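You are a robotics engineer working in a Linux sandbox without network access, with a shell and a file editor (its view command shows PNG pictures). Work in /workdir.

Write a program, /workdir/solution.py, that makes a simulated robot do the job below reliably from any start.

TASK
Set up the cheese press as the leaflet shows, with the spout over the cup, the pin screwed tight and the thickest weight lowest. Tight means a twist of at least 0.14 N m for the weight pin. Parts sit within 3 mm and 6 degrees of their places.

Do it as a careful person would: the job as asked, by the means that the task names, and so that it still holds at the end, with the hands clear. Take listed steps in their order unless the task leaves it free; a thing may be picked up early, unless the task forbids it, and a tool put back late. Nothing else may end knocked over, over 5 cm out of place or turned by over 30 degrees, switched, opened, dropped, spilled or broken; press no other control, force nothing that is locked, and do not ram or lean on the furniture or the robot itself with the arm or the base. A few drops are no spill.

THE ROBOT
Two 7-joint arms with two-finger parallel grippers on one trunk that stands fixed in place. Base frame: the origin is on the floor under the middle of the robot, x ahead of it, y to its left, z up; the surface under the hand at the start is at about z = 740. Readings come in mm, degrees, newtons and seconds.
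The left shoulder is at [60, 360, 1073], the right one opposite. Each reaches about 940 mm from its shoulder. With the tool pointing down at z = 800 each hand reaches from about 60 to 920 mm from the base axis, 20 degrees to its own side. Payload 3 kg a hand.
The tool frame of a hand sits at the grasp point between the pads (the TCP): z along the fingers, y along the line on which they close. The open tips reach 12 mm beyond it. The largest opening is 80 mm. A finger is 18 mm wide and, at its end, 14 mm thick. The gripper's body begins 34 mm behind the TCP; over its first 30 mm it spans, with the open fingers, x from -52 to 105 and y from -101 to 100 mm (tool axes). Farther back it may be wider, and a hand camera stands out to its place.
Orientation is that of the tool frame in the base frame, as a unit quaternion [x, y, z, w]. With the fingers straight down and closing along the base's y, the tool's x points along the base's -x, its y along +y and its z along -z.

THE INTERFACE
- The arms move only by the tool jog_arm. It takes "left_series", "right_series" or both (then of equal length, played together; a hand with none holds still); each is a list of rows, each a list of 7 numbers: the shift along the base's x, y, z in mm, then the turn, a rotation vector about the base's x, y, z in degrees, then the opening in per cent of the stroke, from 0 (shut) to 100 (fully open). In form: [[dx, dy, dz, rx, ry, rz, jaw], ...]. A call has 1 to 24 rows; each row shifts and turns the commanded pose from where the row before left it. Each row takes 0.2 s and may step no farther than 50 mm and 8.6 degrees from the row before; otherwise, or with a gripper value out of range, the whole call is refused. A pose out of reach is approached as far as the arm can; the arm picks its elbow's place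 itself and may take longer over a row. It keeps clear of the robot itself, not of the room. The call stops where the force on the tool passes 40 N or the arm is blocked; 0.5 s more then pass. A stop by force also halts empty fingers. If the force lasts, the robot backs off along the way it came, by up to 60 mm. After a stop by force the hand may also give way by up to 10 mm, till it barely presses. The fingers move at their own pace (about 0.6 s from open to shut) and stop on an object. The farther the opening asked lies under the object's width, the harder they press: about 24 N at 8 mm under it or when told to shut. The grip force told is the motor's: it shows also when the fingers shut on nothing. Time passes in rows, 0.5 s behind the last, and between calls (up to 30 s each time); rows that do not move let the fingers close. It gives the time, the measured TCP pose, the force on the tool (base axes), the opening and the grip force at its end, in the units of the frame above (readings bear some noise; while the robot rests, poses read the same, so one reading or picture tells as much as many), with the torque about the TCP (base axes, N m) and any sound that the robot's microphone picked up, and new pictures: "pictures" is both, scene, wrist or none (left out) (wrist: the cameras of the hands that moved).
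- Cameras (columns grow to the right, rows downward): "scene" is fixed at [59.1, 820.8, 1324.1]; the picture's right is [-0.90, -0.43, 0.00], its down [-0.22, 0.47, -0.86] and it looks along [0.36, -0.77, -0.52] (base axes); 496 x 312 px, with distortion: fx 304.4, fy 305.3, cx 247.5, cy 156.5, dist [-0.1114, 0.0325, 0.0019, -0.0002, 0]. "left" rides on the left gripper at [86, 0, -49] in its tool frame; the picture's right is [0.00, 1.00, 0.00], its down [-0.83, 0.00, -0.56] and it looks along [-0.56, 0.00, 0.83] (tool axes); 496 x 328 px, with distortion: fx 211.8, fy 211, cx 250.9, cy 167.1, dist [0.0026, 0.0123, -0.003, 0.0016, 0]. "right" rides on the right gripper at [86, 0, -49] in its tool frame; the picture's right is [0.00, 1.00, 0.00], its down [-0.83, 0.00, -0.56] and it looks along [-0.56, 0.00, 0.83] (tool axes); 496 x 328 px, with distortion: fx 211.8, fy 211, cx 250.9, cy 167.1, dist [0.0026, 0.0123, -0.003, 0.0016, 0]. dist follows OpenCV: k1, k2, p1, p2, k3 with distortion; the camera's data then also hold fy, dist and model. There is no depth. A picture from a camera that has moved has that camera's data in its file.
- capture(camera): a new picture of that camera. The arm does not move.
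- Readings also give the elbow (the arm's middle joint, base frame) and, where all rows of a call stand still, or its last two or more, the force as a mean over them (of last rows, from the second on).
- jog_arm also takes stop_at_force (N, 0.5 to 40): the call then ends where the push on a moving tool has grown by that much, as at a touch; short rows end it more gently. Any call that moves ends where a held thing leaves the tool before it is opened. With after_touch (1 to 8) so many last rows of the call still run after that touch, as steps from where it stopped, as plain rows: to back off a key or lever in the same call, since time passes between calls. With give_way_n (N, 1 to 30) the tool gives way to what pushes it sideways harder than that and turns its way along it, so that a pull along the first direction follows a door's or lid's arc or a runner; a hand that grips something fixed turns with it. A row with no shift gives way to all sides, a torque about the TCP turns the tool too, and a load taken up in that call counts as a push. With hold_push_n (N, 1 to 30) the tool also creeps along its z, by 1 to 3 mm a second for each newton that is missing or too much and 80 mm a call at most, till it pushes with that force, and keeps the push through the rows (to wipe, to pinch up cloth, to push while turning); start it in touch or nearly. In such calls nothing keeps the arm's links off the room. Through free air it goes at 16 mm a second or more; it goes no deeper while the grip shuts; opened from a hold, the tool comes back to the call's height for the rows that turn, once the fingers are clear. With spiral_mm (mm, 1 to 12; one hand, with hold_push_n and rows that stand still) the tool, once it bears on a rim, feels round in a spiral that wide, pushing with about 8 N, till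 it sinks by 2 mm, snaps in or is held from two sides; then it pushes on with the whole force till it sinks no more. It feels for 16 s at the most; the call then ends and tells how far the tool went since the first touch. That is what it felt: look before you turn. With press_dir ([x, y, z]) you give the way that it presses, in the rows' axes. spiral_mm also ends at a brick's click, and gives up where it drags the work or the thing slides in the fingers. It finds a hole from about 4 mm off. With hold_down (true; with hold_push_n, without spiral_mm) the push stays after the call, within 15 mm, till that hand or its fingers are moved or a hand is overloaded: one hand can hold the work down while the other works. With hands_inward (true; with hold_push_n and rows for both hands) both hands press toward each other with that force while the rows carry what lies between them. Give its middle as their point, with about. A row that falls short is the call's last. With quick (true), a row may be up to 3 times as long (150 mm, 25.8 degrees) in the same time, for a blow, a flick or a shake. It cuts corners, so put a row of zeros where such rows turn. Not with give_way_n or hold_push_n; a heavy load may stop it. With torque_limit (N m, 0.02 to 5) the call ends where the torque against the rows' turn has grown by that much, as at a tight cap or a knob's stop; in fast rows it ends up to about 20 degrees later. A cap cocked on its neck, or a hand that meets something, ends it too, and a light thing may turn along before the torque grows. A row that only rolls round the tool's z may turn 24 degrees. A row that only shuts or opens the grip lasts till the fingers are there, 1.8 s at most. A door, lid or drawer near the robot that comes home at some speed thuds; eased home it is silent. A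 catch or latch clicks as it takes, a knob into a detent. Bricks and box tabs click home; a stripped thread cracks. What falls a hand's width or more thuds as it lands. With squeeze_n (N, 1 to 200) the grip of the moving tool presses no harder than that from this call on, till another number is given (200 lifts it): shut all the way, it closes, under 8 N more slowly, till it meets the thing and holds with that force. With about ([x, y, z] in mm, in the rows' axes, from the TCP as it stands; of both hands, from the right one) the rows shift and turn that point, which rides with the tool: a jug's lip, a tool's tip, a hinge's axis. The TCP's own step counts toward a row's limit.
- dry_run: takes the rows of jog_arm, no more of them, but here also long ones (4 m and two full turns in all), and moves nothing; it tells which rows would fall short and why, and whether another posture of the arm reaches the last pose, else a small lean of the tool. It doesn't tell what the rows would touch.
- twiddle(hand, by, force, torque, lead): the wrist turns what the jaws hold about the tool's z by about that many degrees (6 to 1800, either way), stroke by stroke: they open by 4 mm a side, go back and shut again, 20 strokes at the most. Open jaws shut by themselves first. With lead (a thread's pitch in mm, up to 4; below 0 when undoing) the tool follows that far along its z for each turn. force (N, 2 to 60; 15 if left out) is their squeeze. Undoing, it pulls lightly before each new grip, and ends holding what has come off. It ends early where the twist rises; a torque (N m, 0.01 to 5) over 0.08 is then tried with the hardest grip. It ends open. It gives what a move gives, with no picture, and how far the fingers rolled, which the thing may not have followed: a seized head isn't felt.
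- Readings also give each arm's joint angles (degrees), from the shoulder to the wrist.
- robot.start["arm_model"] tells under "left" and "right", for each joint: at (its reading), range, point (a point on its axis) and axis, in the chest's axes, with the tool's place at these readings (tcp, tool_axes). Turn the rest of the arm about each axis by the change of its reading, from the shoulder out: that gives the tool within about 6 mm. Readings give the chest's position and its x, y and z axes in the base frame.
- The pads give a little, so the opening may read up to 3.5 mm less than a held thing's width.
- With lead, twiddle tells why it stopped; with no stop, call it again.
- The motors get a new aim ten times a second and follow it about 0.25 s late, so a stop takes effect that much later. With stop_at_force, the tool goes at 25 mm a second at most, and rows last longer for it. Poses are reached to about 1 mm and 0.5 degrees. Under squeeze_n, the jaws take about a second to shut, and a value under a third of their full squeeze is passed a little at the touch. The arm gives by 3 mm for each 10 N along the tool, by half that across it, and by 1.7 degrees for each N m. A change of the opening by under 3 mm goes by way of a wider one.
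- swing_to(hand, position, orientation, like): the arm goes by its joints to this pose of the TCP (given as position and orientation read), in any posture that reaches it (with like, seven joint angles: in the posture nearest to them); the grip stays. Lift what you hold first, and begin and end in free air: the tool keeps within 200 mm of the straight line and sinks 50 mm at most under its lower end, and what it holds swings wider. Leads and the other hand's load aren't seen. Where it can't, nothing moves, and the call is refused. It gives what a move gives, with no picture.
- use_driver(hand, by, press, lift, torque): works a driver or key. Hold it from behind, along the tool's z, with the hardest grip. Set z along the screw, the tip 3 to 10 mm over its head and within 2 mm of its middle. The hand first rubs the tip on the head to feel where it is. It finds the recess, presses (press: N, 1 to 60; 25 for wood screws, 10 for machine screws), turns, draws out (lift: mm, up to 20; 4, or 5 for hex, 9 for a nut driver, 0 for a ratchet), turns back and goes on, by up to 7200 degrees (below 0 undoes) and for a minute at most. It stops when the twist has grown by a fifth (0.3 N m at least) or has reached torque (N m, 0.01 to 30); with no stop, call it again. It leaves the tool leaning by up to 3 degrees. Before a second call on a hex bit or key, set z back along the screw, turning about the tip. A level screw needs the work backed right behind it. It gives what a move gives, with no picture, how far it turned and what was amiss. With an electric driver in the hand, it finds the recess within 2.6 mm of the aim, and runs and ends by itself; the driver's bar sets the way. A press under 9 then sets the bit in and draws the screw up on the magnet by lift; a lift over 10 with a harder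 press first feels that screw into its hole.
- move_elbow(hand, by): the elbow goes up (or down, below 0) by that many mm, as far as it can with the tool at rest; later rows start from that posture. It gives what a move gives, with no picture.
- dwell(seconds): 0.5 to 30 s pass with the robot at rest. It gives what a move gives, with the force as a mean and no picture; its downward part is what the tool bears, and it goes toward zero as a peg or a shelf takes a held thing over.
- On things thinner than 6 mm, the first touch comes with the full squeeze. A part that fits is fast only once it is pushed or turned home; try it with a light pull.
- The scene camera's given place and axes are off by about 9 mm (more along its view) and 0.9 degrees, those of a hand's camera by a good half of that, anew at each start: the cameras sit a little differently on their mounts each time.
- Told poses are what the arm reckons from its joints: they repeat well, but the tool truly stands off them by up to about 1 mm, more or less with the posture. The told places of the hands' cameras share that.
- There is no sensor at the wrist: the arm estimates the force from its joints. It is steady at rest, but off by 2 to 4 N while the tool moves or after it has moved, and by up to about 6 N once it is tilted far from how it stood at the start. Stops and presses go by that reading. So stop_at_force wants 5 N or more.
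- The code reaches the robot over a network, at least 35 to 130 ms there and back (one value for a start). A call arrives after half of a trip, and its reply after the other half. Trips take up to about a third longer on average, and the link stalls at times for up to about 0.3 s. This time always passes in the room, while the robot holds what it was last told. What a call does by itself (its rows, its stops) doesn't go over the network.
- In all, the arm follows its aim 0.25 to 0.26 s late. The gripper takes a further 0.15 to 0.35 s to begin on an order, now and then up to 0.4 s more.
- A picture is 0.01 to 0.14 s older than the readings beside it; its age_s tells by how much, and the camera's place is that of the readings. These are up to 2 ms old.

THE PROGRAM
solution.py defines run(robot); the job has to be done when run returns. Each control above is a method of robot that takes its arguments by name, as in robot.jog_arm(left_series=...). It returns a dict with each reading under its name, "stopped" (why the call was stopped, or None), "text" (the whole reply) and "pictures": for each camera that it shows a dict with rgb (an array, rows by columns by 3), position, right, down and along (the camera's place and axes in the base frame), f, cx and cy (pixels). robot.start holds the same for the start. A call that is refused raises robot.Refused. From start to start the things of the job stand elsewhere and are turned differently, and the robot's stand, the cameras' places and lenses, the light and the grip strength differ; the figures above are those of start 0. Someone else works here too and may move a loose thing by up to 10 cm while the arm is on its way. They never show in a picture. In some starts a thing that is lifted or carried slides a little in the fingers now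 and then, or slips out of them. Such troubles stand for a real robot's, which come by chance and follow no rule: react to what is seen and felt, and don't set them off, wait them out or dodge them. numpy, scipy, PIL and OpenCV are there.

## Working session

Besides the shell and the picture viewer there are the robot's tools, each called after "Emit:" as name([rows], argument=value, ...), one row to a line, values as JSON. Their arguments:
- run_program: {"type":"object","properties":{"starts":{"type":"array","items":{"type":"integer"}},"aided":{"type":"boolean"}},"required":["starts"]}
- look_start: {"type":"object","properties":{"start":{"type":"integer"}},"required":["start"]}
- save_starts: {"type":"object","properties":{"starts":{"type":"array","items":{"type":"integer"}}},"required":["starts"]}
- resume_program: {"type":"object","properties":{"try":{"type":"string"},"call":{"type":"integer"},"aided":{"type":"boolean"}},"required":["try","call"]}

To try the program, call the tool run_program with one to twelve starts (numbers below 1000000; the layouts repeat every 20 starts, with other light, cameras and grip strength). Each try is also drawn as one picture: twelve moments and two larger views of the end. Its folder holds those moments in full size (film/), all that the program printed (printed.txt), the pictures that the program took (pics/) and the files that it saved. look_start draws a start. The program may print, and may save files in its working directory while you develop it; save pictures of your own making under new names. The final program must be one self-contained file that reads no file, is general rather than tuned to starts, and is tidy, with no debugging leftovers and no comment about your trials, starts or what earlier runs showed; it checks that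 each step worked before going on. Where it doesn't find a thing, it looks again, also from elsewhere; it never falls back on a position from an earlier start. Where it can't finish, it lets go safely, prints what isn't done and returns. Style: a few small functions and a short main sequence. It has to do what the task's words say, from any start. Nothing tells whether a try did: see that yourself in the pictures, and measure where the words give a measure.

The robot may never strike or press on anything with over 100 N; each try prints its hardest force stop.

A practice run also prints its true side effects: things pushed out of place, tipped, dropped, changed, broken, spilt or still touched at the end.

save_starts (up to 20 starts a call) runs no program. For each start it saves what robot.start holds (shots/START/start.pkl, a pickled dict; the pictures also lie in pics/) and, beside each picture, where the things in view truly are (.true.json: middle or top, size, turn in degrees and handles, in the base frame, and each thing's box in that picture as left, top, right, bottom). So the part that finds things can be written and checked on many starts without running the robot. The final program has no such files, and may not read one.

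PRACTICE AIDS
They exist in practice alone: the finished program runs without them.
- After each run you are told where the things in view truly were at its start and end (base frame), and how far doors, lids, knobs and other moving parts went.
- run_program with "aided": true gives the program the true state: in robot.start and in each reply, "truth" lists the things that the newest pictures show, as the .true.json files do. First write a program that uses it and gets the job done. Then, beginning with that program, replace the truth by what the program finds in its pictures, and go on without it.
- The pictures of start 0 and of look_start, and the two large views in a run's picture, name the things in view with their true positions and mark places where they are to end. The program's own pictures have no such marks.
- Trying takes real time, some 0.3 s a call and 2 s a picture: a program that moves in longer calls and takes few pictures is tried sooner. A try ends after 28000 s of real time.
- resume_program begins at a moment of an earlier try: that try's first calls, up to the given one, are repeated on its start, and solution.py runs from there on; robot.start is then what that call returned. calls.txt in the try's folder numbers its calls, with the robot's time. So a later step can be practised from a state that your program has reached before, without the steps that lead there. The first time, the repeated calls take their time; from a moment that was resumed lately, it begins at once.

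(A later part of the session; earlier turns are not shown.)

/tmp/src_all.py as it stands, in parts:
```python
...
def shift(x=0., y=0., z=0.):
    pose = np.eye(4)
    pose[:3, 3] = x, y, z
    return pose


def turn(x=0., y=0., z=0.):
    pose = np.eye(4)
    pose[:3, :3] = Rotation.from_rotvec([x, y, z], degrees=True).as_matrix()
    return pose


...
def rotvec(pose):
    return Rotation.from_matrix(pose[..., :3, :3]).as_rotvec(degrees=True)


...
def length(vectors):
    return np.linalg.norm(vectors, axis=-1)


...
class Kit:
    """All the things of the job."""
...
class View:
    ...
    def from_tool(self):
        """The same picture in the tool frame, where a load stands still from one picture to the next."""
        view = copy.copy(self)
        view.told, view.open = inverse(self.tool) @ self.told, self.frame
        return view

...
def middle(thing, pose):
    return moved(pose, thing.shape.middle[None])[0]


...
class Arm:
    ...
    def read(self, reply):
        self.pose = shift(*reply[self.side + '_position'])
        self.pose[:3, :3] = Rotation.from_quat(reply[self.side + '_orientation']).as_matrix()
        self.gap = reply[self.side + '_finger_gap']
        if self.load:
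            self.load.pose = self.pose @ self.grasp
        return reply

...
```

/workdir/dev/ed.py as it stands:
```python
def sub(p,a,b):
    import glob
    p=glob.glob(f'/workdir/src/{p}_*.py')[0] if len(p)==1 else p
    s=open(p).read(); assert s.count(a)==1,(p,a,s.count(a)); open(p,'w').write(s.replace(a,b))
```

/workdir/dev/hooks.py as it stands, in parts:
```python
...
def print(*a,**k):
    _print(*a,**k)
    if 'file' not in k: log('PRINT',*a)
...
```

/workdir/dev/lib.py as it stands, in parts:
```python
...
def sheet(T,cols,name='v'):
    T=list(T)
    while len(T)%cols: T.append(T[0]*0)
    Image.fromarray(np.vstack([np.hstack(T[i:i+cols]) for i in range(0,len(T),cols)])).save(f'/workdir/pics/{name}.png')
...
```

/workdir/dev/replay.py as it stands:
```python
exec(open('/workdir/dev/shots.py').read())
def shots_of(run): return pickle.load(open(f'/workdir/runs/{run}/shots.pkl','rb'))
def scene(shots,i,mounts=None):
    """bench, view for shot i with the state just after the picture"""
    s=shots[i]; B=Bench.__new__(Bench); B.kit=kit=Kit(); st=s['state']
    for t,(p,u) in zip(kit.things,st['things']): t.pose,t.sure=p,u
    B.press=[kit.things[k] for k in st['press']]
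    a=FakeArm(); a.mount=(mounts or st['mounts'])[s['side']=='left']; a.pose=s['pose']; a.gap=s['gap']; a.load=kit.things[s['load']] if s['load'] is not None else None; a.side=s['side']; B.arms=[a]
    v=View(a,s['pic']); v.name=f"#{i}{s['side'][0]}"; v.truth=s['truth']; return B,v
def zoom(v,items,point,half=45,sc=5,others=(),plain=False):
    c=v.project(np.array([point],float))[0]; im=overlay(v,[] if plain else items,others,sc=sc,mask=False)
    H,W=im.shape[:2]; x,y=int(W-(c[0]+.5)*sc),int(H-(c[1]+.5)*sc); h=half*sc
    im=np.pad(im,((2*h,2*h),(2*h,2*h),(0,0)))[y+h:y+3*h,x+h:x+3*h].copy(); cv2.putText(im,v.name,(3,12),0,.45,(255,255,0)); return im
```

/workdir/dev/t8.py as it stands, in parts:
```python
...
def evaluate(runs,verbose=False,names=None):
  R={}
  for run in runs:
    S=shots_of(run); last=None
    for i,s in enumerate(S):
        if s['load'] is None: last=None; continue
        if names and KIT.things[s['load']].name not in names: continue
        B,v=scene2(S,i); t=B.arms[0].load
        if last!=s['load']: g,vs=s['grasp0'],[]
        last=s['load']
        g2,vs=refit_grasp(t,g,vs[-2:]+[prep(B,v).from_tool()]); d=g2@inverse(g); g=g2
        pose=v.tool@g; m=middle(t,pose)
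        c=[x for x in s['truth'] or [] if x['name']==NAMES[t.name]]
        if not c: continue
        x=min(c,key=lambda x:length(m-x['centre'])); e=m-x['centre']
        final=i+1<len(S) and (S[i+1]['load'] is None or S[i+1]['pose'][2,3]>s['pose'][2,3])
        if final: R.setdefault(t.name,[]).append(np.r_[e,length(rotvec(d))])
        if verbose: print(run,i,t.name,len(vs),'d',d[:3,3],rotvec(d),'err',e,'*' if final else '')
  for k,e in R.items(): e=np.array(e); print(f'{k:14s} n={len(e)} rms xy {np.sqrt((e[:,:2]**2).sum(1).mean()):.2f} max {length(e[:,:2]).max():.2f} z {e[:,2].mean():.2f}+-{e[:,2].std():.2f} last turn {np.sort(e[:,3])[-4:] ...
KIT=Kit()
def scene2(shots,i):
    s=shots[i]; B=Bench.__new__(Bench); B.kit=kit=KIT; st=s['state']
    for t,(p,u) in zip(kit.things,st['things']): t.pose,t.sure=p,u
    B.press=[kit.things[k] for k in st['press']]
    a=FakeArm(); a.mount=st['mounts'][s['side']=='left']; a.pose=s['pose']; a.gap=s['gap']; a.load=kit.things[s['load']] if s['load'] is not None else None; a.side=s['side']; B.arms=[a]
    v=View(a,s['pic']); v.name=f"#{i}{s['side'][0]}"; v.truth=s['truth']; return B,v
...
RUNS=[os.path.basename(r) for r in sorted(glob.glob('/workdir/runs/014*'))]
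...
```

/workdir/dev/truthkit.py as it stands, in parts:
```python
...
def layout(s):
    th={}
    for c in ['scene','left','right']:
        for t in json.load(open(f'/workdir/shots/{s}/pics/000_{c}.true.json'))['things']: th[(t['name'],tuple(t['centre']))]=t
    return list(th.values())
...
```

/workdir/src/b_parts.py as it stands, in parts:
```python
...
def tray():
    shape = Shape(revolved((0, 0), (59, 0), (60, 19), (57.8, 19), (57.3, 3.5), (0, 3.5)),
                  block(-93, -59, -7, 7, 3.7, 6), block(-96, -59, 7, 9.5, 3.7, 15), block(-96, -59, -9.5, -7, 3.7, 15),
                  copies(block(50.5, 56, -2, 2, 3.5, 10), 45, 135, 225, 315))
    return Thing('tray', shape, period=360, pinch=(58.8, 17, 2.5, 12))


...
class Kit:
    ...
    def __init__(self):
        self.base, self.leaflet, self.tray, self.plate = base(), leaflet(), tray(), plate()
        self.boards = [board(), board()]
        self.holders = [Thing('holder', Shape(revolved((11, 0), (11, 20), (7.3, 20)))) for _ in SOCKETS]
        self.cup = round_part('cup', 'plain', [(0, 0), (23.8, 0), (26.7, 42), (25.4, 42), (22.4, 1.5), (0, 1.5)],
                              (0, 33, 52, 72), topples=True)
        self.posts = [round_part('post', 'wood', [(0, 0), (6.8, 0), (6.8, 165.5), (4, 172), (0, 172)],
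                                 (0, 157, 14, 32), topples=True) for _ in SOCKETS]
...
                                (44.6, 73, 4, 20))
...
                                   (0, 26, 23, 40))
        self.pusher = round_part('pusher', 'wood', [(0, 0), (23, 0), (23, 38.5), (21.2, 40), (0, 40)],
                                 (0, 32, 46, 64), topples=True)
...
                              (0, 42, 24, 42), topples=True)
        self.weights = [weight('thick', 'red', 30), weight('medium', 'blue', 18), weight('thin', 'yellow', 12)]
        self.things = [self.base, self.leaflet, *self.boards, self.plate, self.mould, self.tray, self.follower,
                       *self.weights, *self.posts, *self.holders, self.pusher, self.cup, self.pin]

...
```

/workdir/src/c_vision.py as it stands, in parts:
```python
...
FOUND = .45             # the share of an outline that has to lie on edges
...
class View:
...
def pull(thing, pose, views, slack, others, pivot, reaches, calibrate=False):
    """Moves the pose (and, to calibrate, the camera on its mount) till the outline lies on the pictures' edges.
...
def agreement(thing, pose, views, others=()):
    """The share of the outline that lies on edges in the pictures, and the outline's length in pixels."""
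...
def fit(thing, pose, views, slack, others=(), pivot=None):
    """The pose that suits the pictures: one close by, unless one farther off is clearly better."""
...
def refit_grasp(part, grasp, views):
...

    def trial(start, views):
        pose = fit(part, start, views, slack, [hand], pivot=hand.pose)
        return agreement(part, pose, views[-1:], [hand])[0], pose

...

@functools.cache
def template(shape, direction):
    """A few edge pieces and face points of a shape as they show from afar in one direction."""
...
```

View /workdir/pics/v.png

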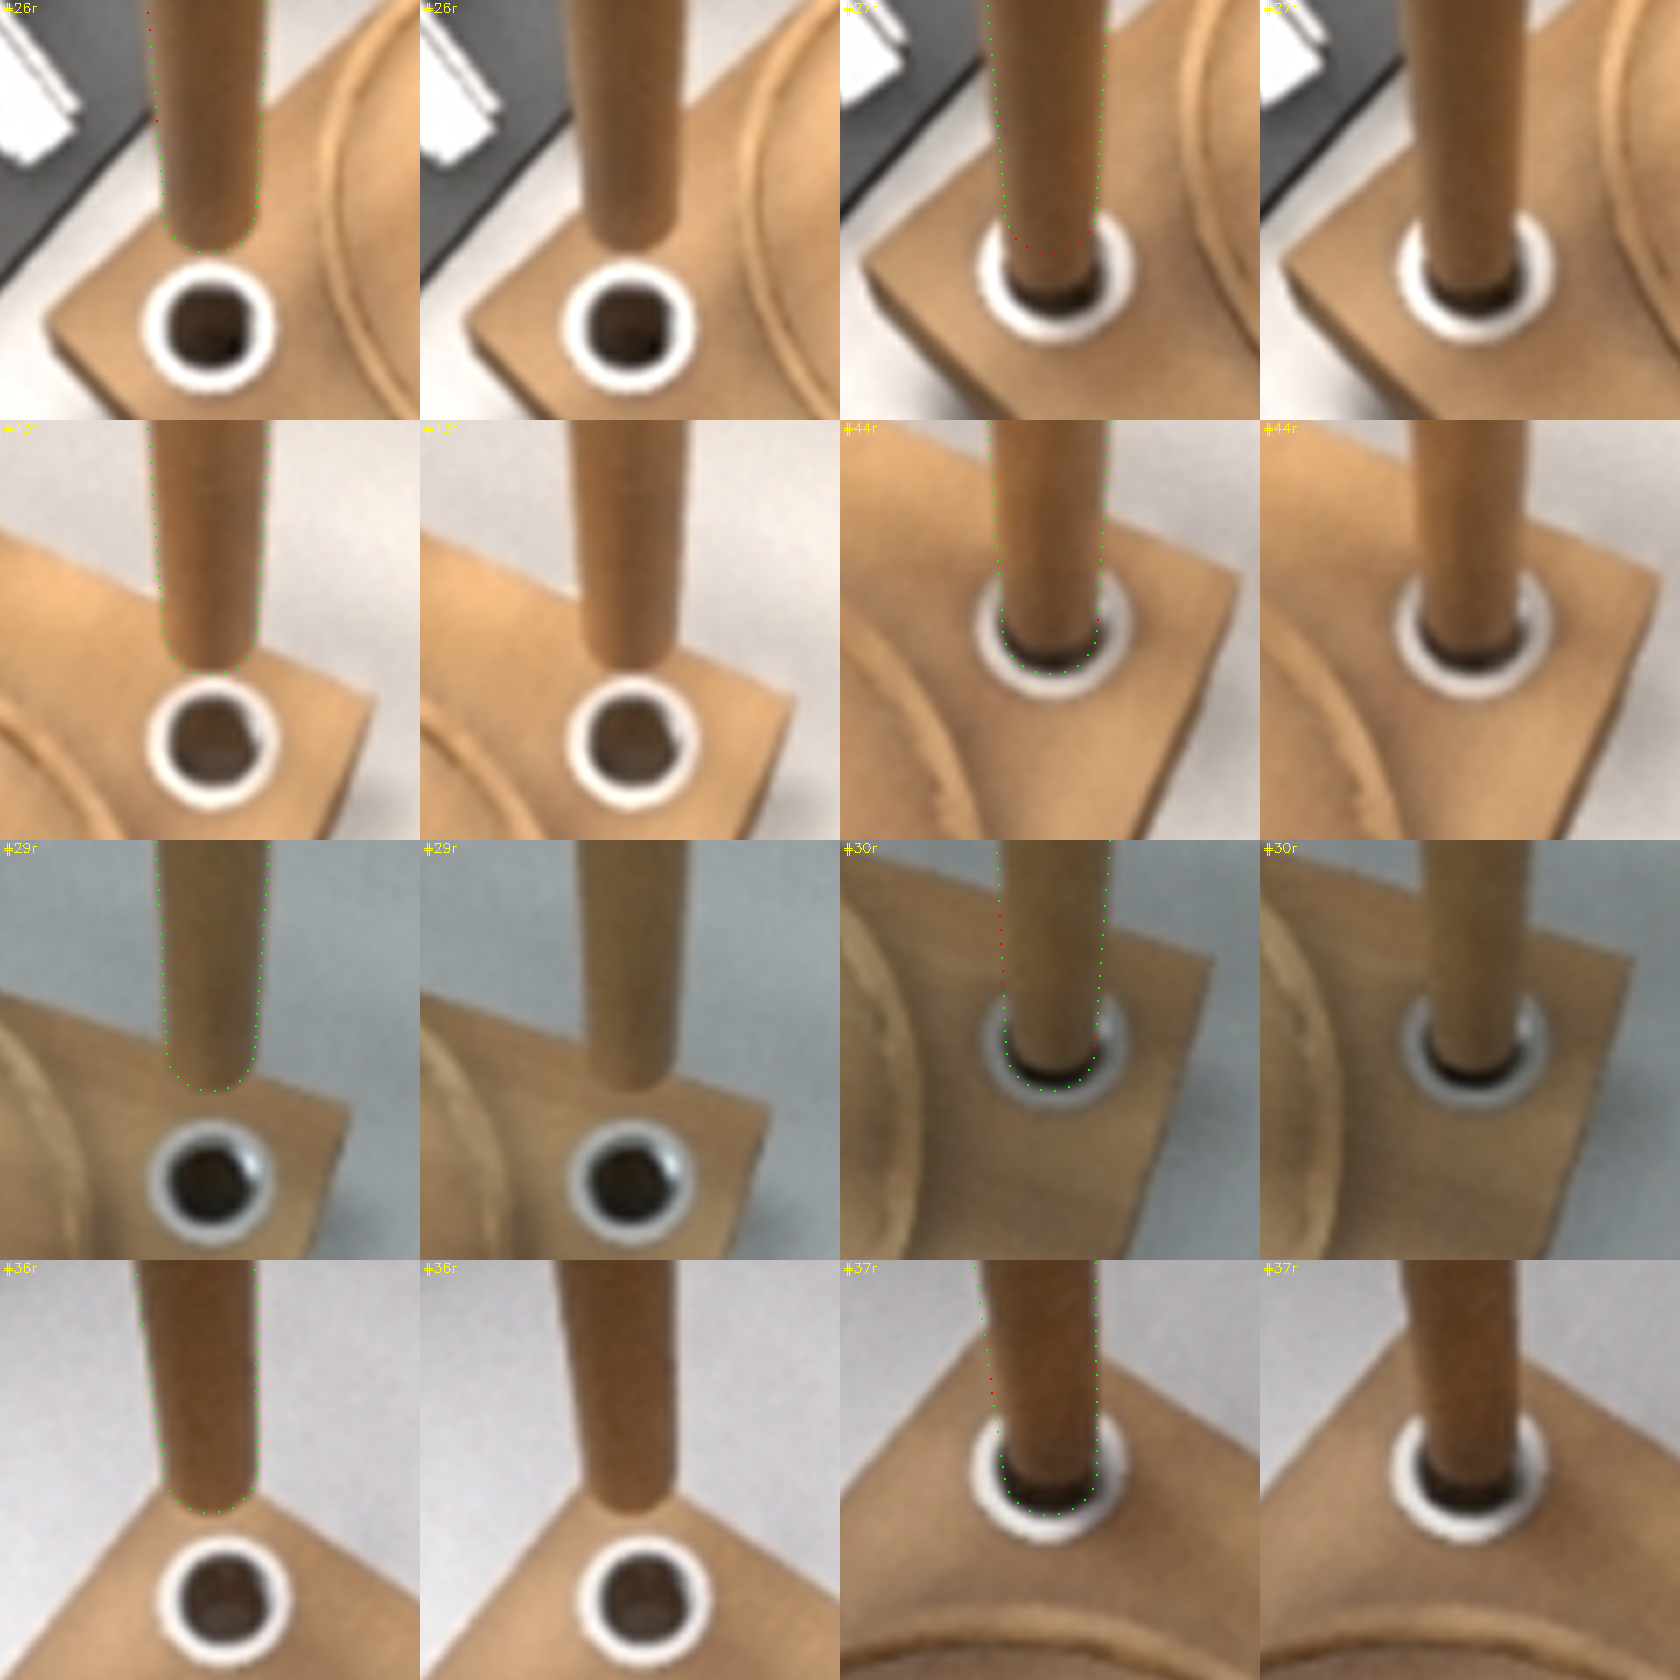

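```bash
cd /workdir && python3 - <<'E'
exec(open('/workdir/dev/ed.py').read())
s=open('src/c_vision.py').read(); a=s.index("    def trial(start, views):"); b=s.index("@functools.cache\ndef template")
s=s[:a]+'''    if len(views) > 1:          # a wider search would end on the rim of the seat behind the part
        found = pull(part, grasp, views, slack, [hand], hand.pose, (1, 1))
    else:
        found = fit(part, grasp, views, slack, [hand], hand.pose)
    best = agreement(part, found, views[-1:], [hand])[0]
    for slide, swing in (0, 0), (7, 0), (0, 10), (0, -10), (-7, 0), (14, 0), (7, 20), (7, -20):
        if best < .8:
            pose = fit(part, turn(y=swing) @ grasp @ shift(z=-slide), views[-1:], slack, [hand], hand.pose)
            share = agreement(part, pose, views[-1:], [hand])[0]
            if share > best + .08:
                best, found, views = share, pose, views[-1:]
    return (found, views) if best > FOUND else (grasp, [])


'''+s[b:]
open('src/c_vision.py','w').write(s)
E
OMP_NUM_THREADS=1 python3 dev/t8.py; python3 - <<'E'
exec(open('/workdir/dev/t8.py').read().split("if __name__=='__main__': eval")[0])
evaluate(RUNS,True,['cup'])
E
```

```text
cup            n=7 rms xy 1.57 max 2.83 z -0.05+-0.79 last turn [0.34 0.35 0.39 1.07]
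post           n=28 rms xy 1.21 max 2.87 z 0.32+-0.90 last turn [0.31 1.17 1.35 1.4 ]
tray           n=8 rms xy 1.27 max 2.28 z 0.92+-0.38 last turn [0.16 0.18 0.19 0.26]
mould          n=6 rms xy 1.41 max 2.02 z 0.58+-0.31 last turn [0.24 0.25 0.28 0.81]
follower       n=7 rms xy 1.05 max 1.53 z -0.13+-0.49 last turn [0.14 0.45 0.57 0.91]
pusher         n=6 rms xy 0.86 max 1.23 z -0.02+-0.88 last turn [0.18 0.2  0.2  0.42]
plate          n=6 rms xy 1.20 max 1.77 z 0.32+-0.65 last turn [0.07 0.08 0.16 0.3 ]
pin            n=5 rms xy 1.26 max 1.93 z -0.64+-0.86 last turn [0.22 0.3  0.37 0.39]
thick weight   n=5 rms xy 0.89 max 1.21 z -0.25+-0.93 last turn [0.04 0.12 0.2  0.86]
medium weight  n=5 rms xy 1.08 max 1.46 z 0.35+-0.44 last turn [0.08 0.17 0.18 0.19]
thin weight    n=5 rms xy 1.05 max 1.34 z 0.01+-0.77 last turn [0.1  0.12 0.23 0.25]
014_start1 20 cup 1 d [-0.88 -0.21  0.56] [-0.48 -0.9  -0.  ] err [ 2.54  0.06 -0.4 ] 
014_start1 21 cup 1 d [ 0.97  0.2  -1.04] [ 0.12 -0.82 -0.  ] err [ 1.46 -0.73  0.15] 
014_start1 22 cup 2 d [-0.11  0.08 -0.04] [ 0.13  0.06 -0.  ] err [ 1.36 -0.02 -0.5 ] *
014_start1 23 cup 1 d [-0.1   0.02  0.43] [-0.26  2.51  0.  ] err [ 1.8  -0.7  -0.14] 
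014_start1 24 cup 2 d [-0.01  0.09  0.08] [-0.   -0.16  0.  ] err [ 1.91 -0.49 -0.62] 
014_start1 25 cup 1 d [-0.6  -0.2  -0.34] [ 0.05 -0.34 -0.  ] err [ 1.59 -0.74 -0.36] *
014_start10 21 cup 1 d [-0.54  0.67 -0.52] [ 0.04 -0.94 -0.  ] err [-0.53  1.12  0.34] 
014_start10 22 cup 1 d [ 1.34  0.15 -0.56] [0.1  1.06 0.  ] err [-0.42 -0.1   0.99] *
014_start12 19 cup 1 d [ 0.62 -0.21 -2.23] [-1.38 -0.87  0.  ] err [1.44 0.27 0.32] 
014_start12 20 cup 2 d [ 0.12 -0.06 -0.01] [-0.07  0.07  0.  ] err [ 1.54 -0.   -0.06] 
014_start12 21 cup 3 d [ 0.02 -0.02  0.01] [ 0.03  0.04 -0.  ] err [ 1.57 -0.26  0.34] *
014_start17 21 cup 1 d [ 0.67  0.97 -1.5 ] [ 0.06 -1.8   0.  ] err [0.87 0.99 0.66] 
014_start17 22 cup 1 d [ 0.27 -0.3  -0.82] [-0.02 -0.42  0.  ] err [0.33 1.12 1.69] 
014_start17 23 cup 2 d [ 0.33 -0.07 -0.47] [ 0.02 -0.39  0.  ] err [0.1  0.79 0.65] *
014_start6 21 cup 1 d [-2.46  1.47  0.5 ] [ 0.57 -0.08 -0.  ] err [-0.2   2.05  0.15] 
014_start6 22 cup 2 d [-0.07  0.15  0.07] [ 0.33 -0.12 -0.  ] err [-0.65  2.76  0.1 ] *
014_start8 18 cup 1 d [ 1.02  0.96 -2.65] [ 0.27 -0.94  0.  ] err [ 0.64  0.35 -1.48] 
014_start8 19 cup 2 d [ 0.01 -0.09 -0.06] [ 0.07 -0.1   0.  ] err [ 0.98  0.38 -0.87] 
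014_start8 20 cup 3 d [-0.08  0.01 -0.02] [-0.05 -0.13  0.  ] err [ 0.98  0.18 -1.58] *
cup            n=7 rms xy 1.57 max 2.83 z -0.05+-0.79 last turn [0.34 0.35 0.39 1.07]
```

```bash
cd /workdir && python3 - <<'E'
exec(open('/workdir/dev/t8.py').read().split("if __name__=='__main__': eval")[0])
print({t['name']:t['size'] for t in layout(0)+layout(3)})
import io,contextlib
b=io.StringIO()
with contextlib.redirect_stdout(b): evaluate(RUNS,True,['post'])
L=b.getvalue().split('\n')
for i,l in enumerate(L):
    if l.endswith('*') and ' post 1 ' in l: print(L[i-1]); print(l)
T=[]
for run,i in (('014_start1',21),('014_start6',21),('014_start12',20),('014_start17',21)):
    S=shots_of(run); B,v=scene2(S,i); t=B.arms[0].load; v.open=v.frame
    T.append(zoom(v,[(t,t.pose)],middle(t,t.pose)+[0,0,8],half=110,sc=4))
sheet(T,2,'v')
E
```

```text
{'press base': [190.0, 205.0, 54.0], 'guide post': [14.0, 14.0, 172.0], 'drip tray': [120.0, 156.0, 20.0], 'filled cheese mould': [94.0, 94.0, 80.0], 'mould follower': [84.0, 84.0, 34.0], 'pusher block': [46.0, 46.0, 40.0], 'press plate': [190.0, 128.0, 46.0], 'thick weight': [58.0, 58.0, 30.0], 'medium weight': [58.0, 58.0, 18.0], 'thin weight': [58.0, 58.0, 12.0], 'whey cup': [54.0, 54.0, 42.0], 'weight pin': [24.0, 24.0, 58.0], 'parts board': [330.0, 340.0, 17.0]}
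014_start1 35 post 1 d [ 0.44 -0.29  0.42] [0.04 0.06 0.  ] err [ 0.21 -0.46 -0.9 ] 
014_start1 36 post 1 d [-0.43  0.01 -0.31] [-0.2   1.33 -0.02] err [-0.54 -1.57 -0.67] *
014_start10 36 post 1 d [ 0.73  1.28 -0.47] [ 0.24 -0.45 -0.  ] err [-0.4   0.59  0.16] 
014_start10 37 post 1 d [ 0.27 -0.58  0.03] [ 0.11  0.14 -0.  ] err [0.27 0.02 0.05] *
014_start6 26 post 1 d [-0.2   1.35 -0.7 ] [0.43 0.25 0.  ] err [0.73 0.97 0.81] 
014_start6 27 post 1 d [-0.02 -0.37 -0.18] [-0.03 -0.1  -0.  ] err [1.11 1.36 0.3 ] *
014_start6 43 post 1 d [ 1.21 -0.07 -1.39] [ 0.03 -0.23  0.  ] err [-0.4   0.28  1.42] 
014_start6 44 post 1 d [-0.08  0.28  0.95] [0.11 1.4  0.  ] err [-1.32 -0.21  1.26] *
014_start8 29 post 1 d [-0.33  1.82  0.22] [ 0.17 -0.71  0.  ] err [-0.76  0.47 -0.2 ] 
014_start8 30 post 1 d [ 0.07 -0.66  0.17] [0.01 1.17 0.  ] err [-2.68 -0.62 -0.57] *
014_start8 41 post 1 d [0.03 0.96 0.51] [-0.07 -0.55  0.  ] err [-1.09  0.12 -0.5 ] 
014_start8 42 post 1 d [-0.02 -0.74 -0.25] [ 0.1  -0.04  0.  ] err [-0.35  0.13 -0.76] *
```

View /workdir/pics/v.png

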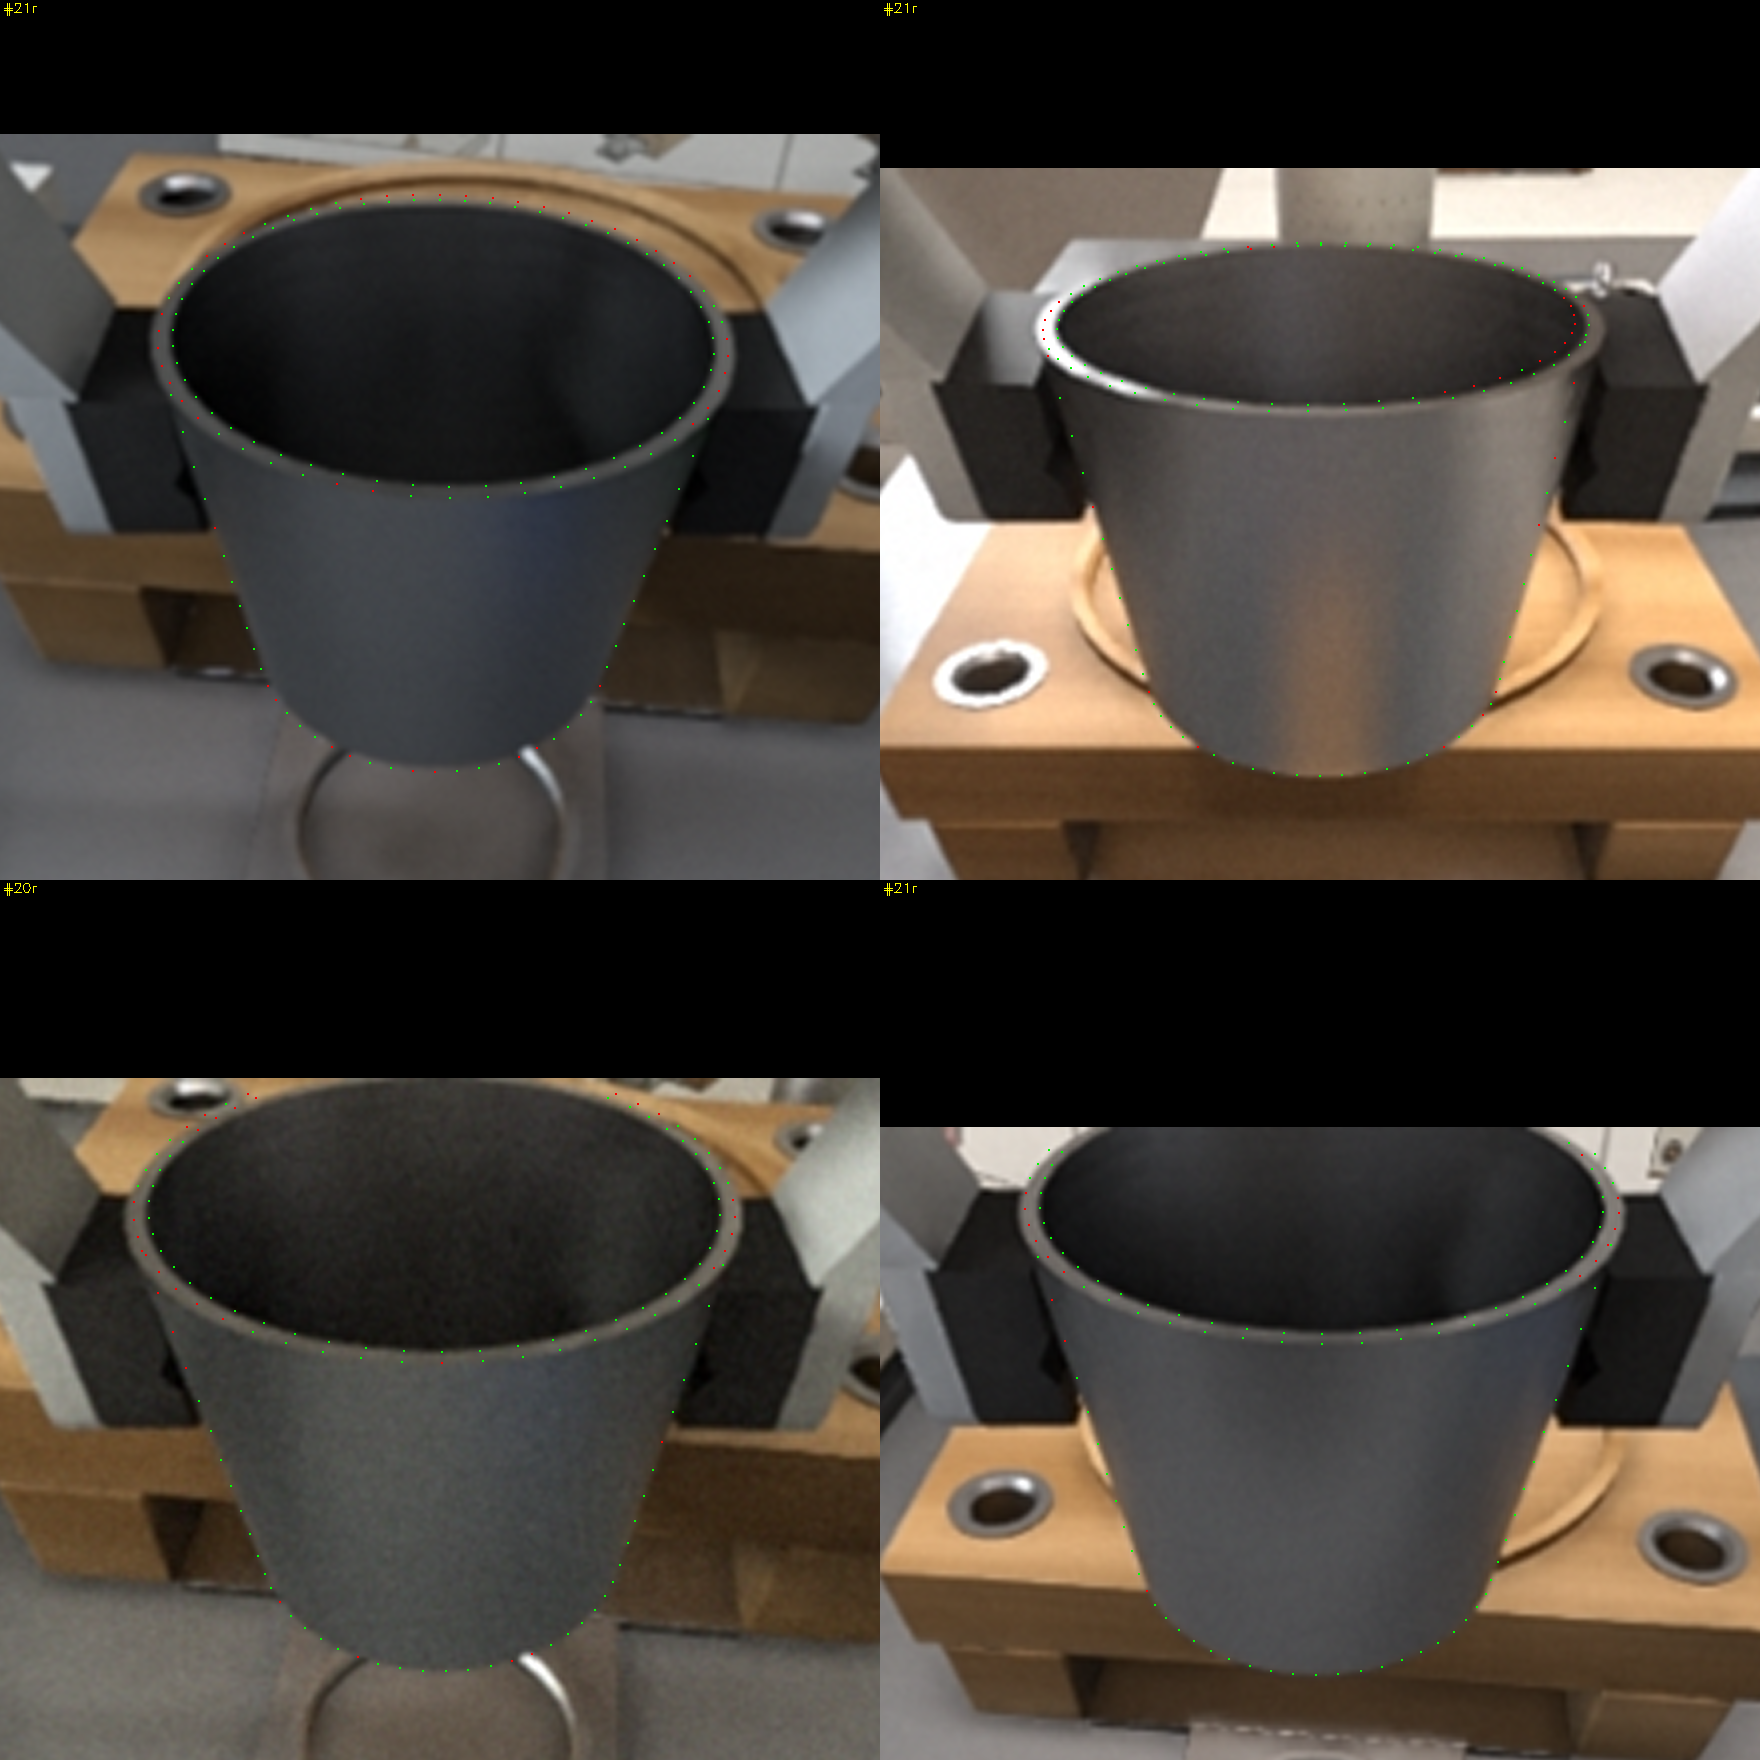

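```bash
cd /workdir && python3 - <<'E'
exec(open('/workdir/dev/ed.py').read())
sub('c',"        if best < .8:\n","        if best < (.62 if len(views) > 1 else .8):\n")
sub('b',"[(0, 0), (23.8, 0), (26.7, 42), (25.4, 42), (22.4, 1.5), (0, 1.5)]","[(0, 0), (24, 0), (27, 42), (25.5, 42), (22.5, 1.5), (0, 1.5)]")
sub('b',"(6.8, 0), (6.8, 165.5)","(7, 0), (7, 165.5)")
sub('b',"(60, 19), (57.8, 19)","(60, 20), (57.8, 20)")
s=open('dev/t8.py').read()
s=s.replace("np.r_[e,length(rotvec(d))])","np.r_[e,length(rotvec(d)),(e-base_err(B,v,s))@v.tool[:3,:3],agreement(t,g,[v.from_tool()])[0]])")
s=s.replace("last turn {np.sort(e[:,3])[-4:]}')","last turn {np.sort(e[:,3])[-3:]} tool bias {e[:,4:7].mean(0)} sd {e[:,4:7].std(0)} share {e[:,7].mean():.2f}')")
s=s.replace("KIT=Kit()","""KIT=Kit()
def base_err(B,v,s):
    c=[x for x in s['truth'] if x['name']=='press base']; b=B.kit.base
    return middle(b,b.pose)-c[0]['centre'] if c else 0""")
open('dev/t8.py','w').write(s)
E
OMP_NUM_THREADS=1 python3 dev/t8.py
```

```text
cup            n=7 rms xy 1.95 max 3.07 z -0.57+-0.88 last turn [0.26 0.32 0.48] tool bias [-1.55  0.02  0.46] sd [0.61 0.32 0.62] share 0.77
post           n=28 rms xy 1.89 max 3.69 z -0.54+-0.89 last turn [0.41 0.43 0.79] tool bias [-1.21  0.1   0.45] sd [0.74 0.49 0.56] share 0.82
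tray           n=8 rms xy 2.13 max 3.16 z 0.45+-0.46 last turn [0.37 0.4  0.64] tool bias [-1.46  0.41  0.09] sd [0.82 1.22 0.95] share 0.63
mould          n=6 rms xy 1.37 max 2.02 z 0.65+-0.36 last turn [0.28 0.39 0.77] tool bias [-0.18  0.4  -0.38] sd [0.93 0.29 0.44] share 0.78
follower       n=7 rms xy 1.07 max 1.64 z -0.06+-0.48 last turn [0.32 0.45 0.91] tool bias [-0.12  0.58  0.38] sd [0.98 0.74 0.83] share 0.65
pusher         n=6 rms xy 0.86 max 1.23 z -0.10+-0.90 last turn [0.2  0.2  0.39] tool bias [0.1  0.67 0.39] sd [0.9  0.83 1.05] share 0.72
plate          n=6 rms xy 1.20 max 1.77 z 0.32+-0.65 last turn [0.08 0.16 0.3 ] tool bias [-0.36  0.73 -0.08] sd [0.58 0.53 0.36] share 0.69
pin            n=5 rms xy 1.27 max 1.93 z -0.35+-1.07 last turn [0.3  0.39 0.39] tool bias [-0.18 -0.24  0.17] sd [1.5  0.89 0.76] share 0.66
thick weight   n=5 rms xy 0.89 max 1.21 z -0.25+-0.93 last turn [0.12 0.2  0.86] tool bias [-0.41 -0.32  0.39] sd [0.9  0.47 0.98] share 0.74
medium weight  n=5 rms xy 1.08 max 1.46 z 0.35+-0.44 last turn [0.17 0.18 0.19] tool bias [-0.71  0.12 -0.14] sd [0.42 0.54 0.58] share 0.73
thin weight    n=5 rms xy 1.05 max 1.34 z 0.01+-0.77 last turn [0.12 0.23 0.25] tool bias [-0.5  -0.16  0.24] sd [0.61 0.62 0.95] share 0.69
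```

```bash
cd /workdir && wc -l src/*.py && cat src/a_geometry.py src/b_parts.py
```

```text
  167 src/a_geometry.py
  109 src/b_parts.py
  274 src/c_vision.py
  193 src/d_arm.py
  118 src/e_plan.py
  197 src/f_bench.py
  204 src/g_job.py
 1262 total
"""Sets up the cheese press in the order of its leaflet.

Lengths are in mm and angles in degrees; a pose is a 4 x 4 matrix. The wrist cameras find the
parts by matching their shapes to edges. Grips and paths are chosen against the same shapes.
"""
import copy
import functools
import typing

import cv2
import numpy as np
from scipy.spatial.transform import Rotation

DOWN = np.diag([-1., 1., -1., 1.])      # the tool with its fingers straight down
TABLE = 740.
AREA = (190, 1000, -760, 700)           # where on the table things may stand


class Trouble(Exception):
    """A step went wrong."""


# ---------------------------------------------------------------- geometry

def shift(x=0., y=0., z=0.):
    pose = np.eye(4)
    pose[:3, 3] = x, y, z
    return pose


def turn(x=0., y=0., z=0.):
    pose = np.eye(4)
    pose[:3, :3] = Rotation.from_rotvec([x, y, z], degrees=True).as_matrix()
    return pose


def nudge(step):
    """The pose for three shifts and a rotation vector."""
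    return shift(*step[:3]) @ turn(*step[3:])


def rotvec(pose):
    return Rotation.from_matrix(pose[..., :3, :3]).as_rotvec(degrees=True)


inverse = np.linalg.inv


def length(vectors):
    return np.linalg.norm(vectors, axis=-1)


def unit(vectors):
    return vectors / (length(vectors)[..., None] + 1e-9)


def moved(pose, points):
    """Points (..., n, 3) carried by poses (..., 4, 4)."""
    return points @ np.swapaxes(pose[..., :3, :3], -1, -2) + pose[..., None, :3, 3]


def apart(pose, other):
    return length((pose - other)[..., :3, 3])


def angle_between(pose, other):
    return length(rotvec(pose @ inverse(other)))


def raised(poses, heights):
    return poses + np.multiply.outer(heights, shift(z=1) - np.eye(4))


def wrapped(angle, period=360.):
    return (angle + period / 2) % period - period / 2


def heading(pose):
    """The turn about the vertical, told by the pose's y axis."""
    return np.degrees(np.arctan2(-pose[..., 0, 1], pose[..., 1, 1]))


def tilt(pose):
    return np.degrees(np.arccos(np.clip(pose[..., 2, 2], -1, 1)))


def levelled(pose):
    return shift(*pose[:3, 3]) @ turn(z=heading(pose))


def revolved(*profile, x=0., y=0.):
    """The faces swept by a line of (radius, height) points, given from the foot up the outside."""
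    radius, z = np.array(profile, float).T[:, :, None]
    angles = np.linspace(0, 2 * np.pi, 4 * int(4.5 + radius.max() / 8) + 1)
    grid = np.stack([x + radius * np.cos(angles), y + radius * np.sin(angles), z + 0 * angles], -1)
    return np.stack([grid[:-1, :-1], grid[:-1, 1:], grid[1:, 1:], grid[1:, :-1]], 2).reshape(-1, 4, 3)


def solid(low, high):
    """The faces between a bottom and a top, each of four corners counterclockwise."""
    sides = [[low[i - 1], low[i], high[i], high[i - 1]] for i in range(4)]
    return np.array([low[::-1], high, *sides], float)


def rectangle(x0, x1, y0, y1, z):
    return [(x0, y0, z), (x1, y0, z), (x1, y1, z), (x0, y1, z)]


def block(x0, x1, y0, y1, z0, z1):
    return solid(rectangle(x0, x1, y0, y1, z0), rectangle(x0, x1, y0, y1, z1))


def copies(faces, *angles):
    return np.vstack([moved(turn(z=angle), faces) for angle in angles])


def thinned(points, step):
    """About one of the points for each cube of that size."""
    return points[np.unique(np.round(points / step), axis=0, return_index=True)[1]]


class Shape:
    """Flat faces, with points all over them and short pieces of their edges."""

    def __init__(self, *solids):
        self.faces = faces = np.vstack(solids)
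        self.normals = unit(np.cross(faces[:, 2] - faces[:, 0], faces[:, 3] - faces[:, 1]))
        sides, points = {}, []
        for face, normal in zip(faces, self.normals):
            ends = np.roll(face, -1, 0)
            for a, b in zip(face, ends):
                if length(a - b) > .01:
                    sides.setdefault(tuple(np.round(a + b + .001, 1)), [a, b]).append(normal)
            across, along = (length(ends - face).reshape(2, 2).max(0) / 2.5).astype(int) + 2
            points.append(np.linspace(np.linspace(face[0], face[1], across),
                                      np.linspace(face[3], face[2], across), along).reshape(-1, 3))
        self.skin = np.vstack(points)
        self.sparse = thinned(self.skin, 5)
        pieces = []
        for a, b, *normals in sides.values():
            count = int(length(b - a) / 4) + 1
            sharp = len(normals) == 1 or normals[0] @ normals[1] < .85
            pieces += [[a + (i + .5) / count * (b - a), (b - a) / count, normals[0], normals[-1], [sharp] * 3]
                       for i in range(count)]
        self.pieces = np.array(pieces)
        self.middle = (self.skin.min(0) + self.skin.max(0)) / 2
        self.radius = length(self.skin - self.middle).max()
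        self.width = np.ptp(self.skin[:, :2], axis=0).min()

    def hides(self, eye, points):
        """Which of the points lie behind the shape, seen from the eye."""
        front = np.einsum('fi,fi->f', self.normals, eye - self.faces[:, 0]) > 0
        corners, normals, rays = self.faces[front] - eye, self.normals[front], points - eye
        hit = rays @ normals.T < np.einsum('fi,fi->f', normals, corners[:, 0]) - .6
        for i in range(4):
            hit &= rays @ np.cross(corners[:, i - 1], corners[:, i]).T <= 1e-6
        return hit.any(1)

    def outline(self, eye):
        """The middles and spans of the edge pieces that show from the eye."""
        middles, spans = self.pieces[:, 0], self.pieces[:, 1]
        facing = (np.einsum('eki,ei->ek', self.pieces[:, 2:4], eye - middles) > 0).sum(1)
        shown = np.flatnonzero((facing == 1) | (facing == 2) & (self.pieces[:, 4, 0] > 0))
        shown = shown[~self.hides(eye, middles[shown])]
        return middles[shown], spans[shown]


# ---------------------------------------------------------------- the things on the table

SOCKETS = [(x, y) for x in (45, -45) for y in (75, -75)]
CUP_RING = -103.5
BOARD = 8.


class Thing:
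    """A thing with its shape (origin in the middle of its foot) and, once it is found, its pose.

    period: the turn about its own axis after which it looks the same, 0 if it is round.
    pinch: the radius and the height at which the fingers take it, its width there and their opening.
    """

    def __init__(self, name, shape, colour='plain', period=0, pinch=None, topples=False):
        self.name, self.shape, self.colour, self.period = name, shape, colour, period
        self.pinch, self.topples = pinch, topples
        self.pose = None
        self.sure = False       # whether it is known to be at that pose


def base():
    shape = Shape(block(-68, 68, -95, 95, 28, 50), block(-65, 65, -92, 92, 0, 28),
                  revolved((65.2, 50), (65.2, 54), (61.3, 54), (61.3, 50)),
                  *[revolved((11.8, 50.7), (8, 50.7), x=x, y=y) for x, y in SOCKETS],
                  block(-136.5, -68, -33, 33, 0, 3.5),
                  revolved((27, 3.5), (27, 7), (24.4, 7), (24.4, 3.5), x=CUP_RING))
    return Thing('base', shape, 'wood', period=360)


def leaflet():
    return Thing('leaflet', Shape(solid(rectangle(0, 193, -210, 210, 0), rectangle(135, 137, -210, 210, 265))),
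                 period=360)


def board():
    return Thing('board', Shape(block(-170, 170, -165, 165, 0, BOARD)), period=360)


def tray():
    shape = Shape(revolved((0, 0), (59, 0), (60, 20), (57.8, 20), (57.3, 3.5), (0, 3.5)),
                  block(-93, -59, -7, 7, 3.7, 6), block(-96, -59, 7, 9.5, 3.7, 15), block(-96, -59, -9.5, -7, 3.7, 15),
                  copies(block(50.5, 56, -2, 2, 3.5, 10), 45, 135, 225, 315))
    return Thing('tray', shape, period=360, pinch=(58.8, 17, 2.5, 12))


def plate():
    shape = Shape(block(-64, 64, -95, 95, 0, 14), revolved((12, 14), (12, 33), (3.5, 33), (3.5, 46), (0, 46)),
                  *[revolved((12, 14), (7.3, 13.5), x=x, y=y) for x, y in SOCKETS])
    return Thing('plate', shape, period=180, pinch=(0, 28, 24, 42))


def round_part(name, colour, profile, pinch, topples=False):
    return Thing(name, Shape(revolved(*profile)), colour, pinch=pinch, topples=topples)


def weight(name, colour, height):
    profile = [(13, 0), (29, 0), (29, height), (13.3, height), (13, 0)]
    return round_part(name + ' weight', colour, profile, (0, height + 2, 58, 80))


class Kit:
    """All the things of the job."""

    def __init__(self):
        self.base, self.leaflet, self.tray, self.plate = base(), leaflet(), tray(), plate()
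        self.boards = [board(), board()]
        self.holders = [Thing('holder', Shape(revolved((11, 0), (11, 20), (7.3, 20)))) for _ in SOCKETS]
        self.cup = round_part('cup', 'plain', [(0, 0), (24, 0), (27, 42), (25.5, 42), (22.5, 1.5), (0, 1.5)],
                              (0, 33, 52, 72), topples=True)
        self.posts = [round_part('post', 'wood', [(0, 0), (7, 0), (7, 165.5), (4, 172), (0, 172)],
                                 (0, 157, 14, 32), topples=True) for _ in SOCKETS]
        self.mould = round_part('mould', 'plain', [(0, 0), (45.5, 0), (46, 80), (43.3, 80), (43.3, 53.5), (0, 53.5)],
                                (44.6, 73, 4, 20))
        self.follower = round_part('follower', 'green', [(0, 0), (41.3, 0), (42, 10), (11.5, 10), (11.3, 34), (0, 34)],
                                   (0, 26, 23, 40))
        self.pusher = round_part('pusher', 'wood', [(0, 0), (23, 0), (23, 38.5), (21.2, 40), (0, 40)],
                                 (0, 32, 46, 64), topples=True)
        self.pin = round_part('pin', 'plain', [(0, 8), (5, 0), (12, 0), (12, 52), (9.2, 58), (0, 58)],
                              (0, 42, 24, 42), topples=True)
        self.weights = [weight('thick', 'red', 30), weight('medium', 'blue', 18), weight('thin', 'yellow', 12)]
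        self.things = [self.base, self.leaflet, *self.boards, self.plate, self.mould, self.tray, self.follower,
                       *self.weights, *self.posts, *self.holders, self.pusher, self.cup, self.pin]

    def known(self, *but):
        return [thing for thing in self.things if thing.pose is not None and thing not in but]


def fingers(gap):
    """The faces of both fingers in the tool frame."""
    inner = gap / 2
    shank = solid(rectangle(-10, 10, inner + 10, inner + 28, -34), rectangle(-9, 9, inner + 1, inner + 17, -9))
    return copies(np.vstack([block(-9, 9, inner, inner + 14, -9, 12), shank]), 0, 180)


@functools.cache
def finger_points(opening):
    return thinned(Shape(fingers(opening)).skin, 3)


def hand_points():
    """Points on the hand behind the fingers: body, side block, camera, its stalk, the wrist and its lug."""
    shape = Shape(block(-22, 22, -102, 102, -64, -34), block(-30, 30, -103, 103, -110, -64),
                  block(-52, -22, -16, 16, -83, -45), block(78, 111, -14, 14, -84, -50),
                  block(30, 80, -5, 5, -100, -72), revolved((44, -160), (44, -110)),
                  block(-38, 38, -90, -20, -150, -110))
    return np.vstack([thinned(shape.skin, 9), shape.pieces[:, 0]])
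```

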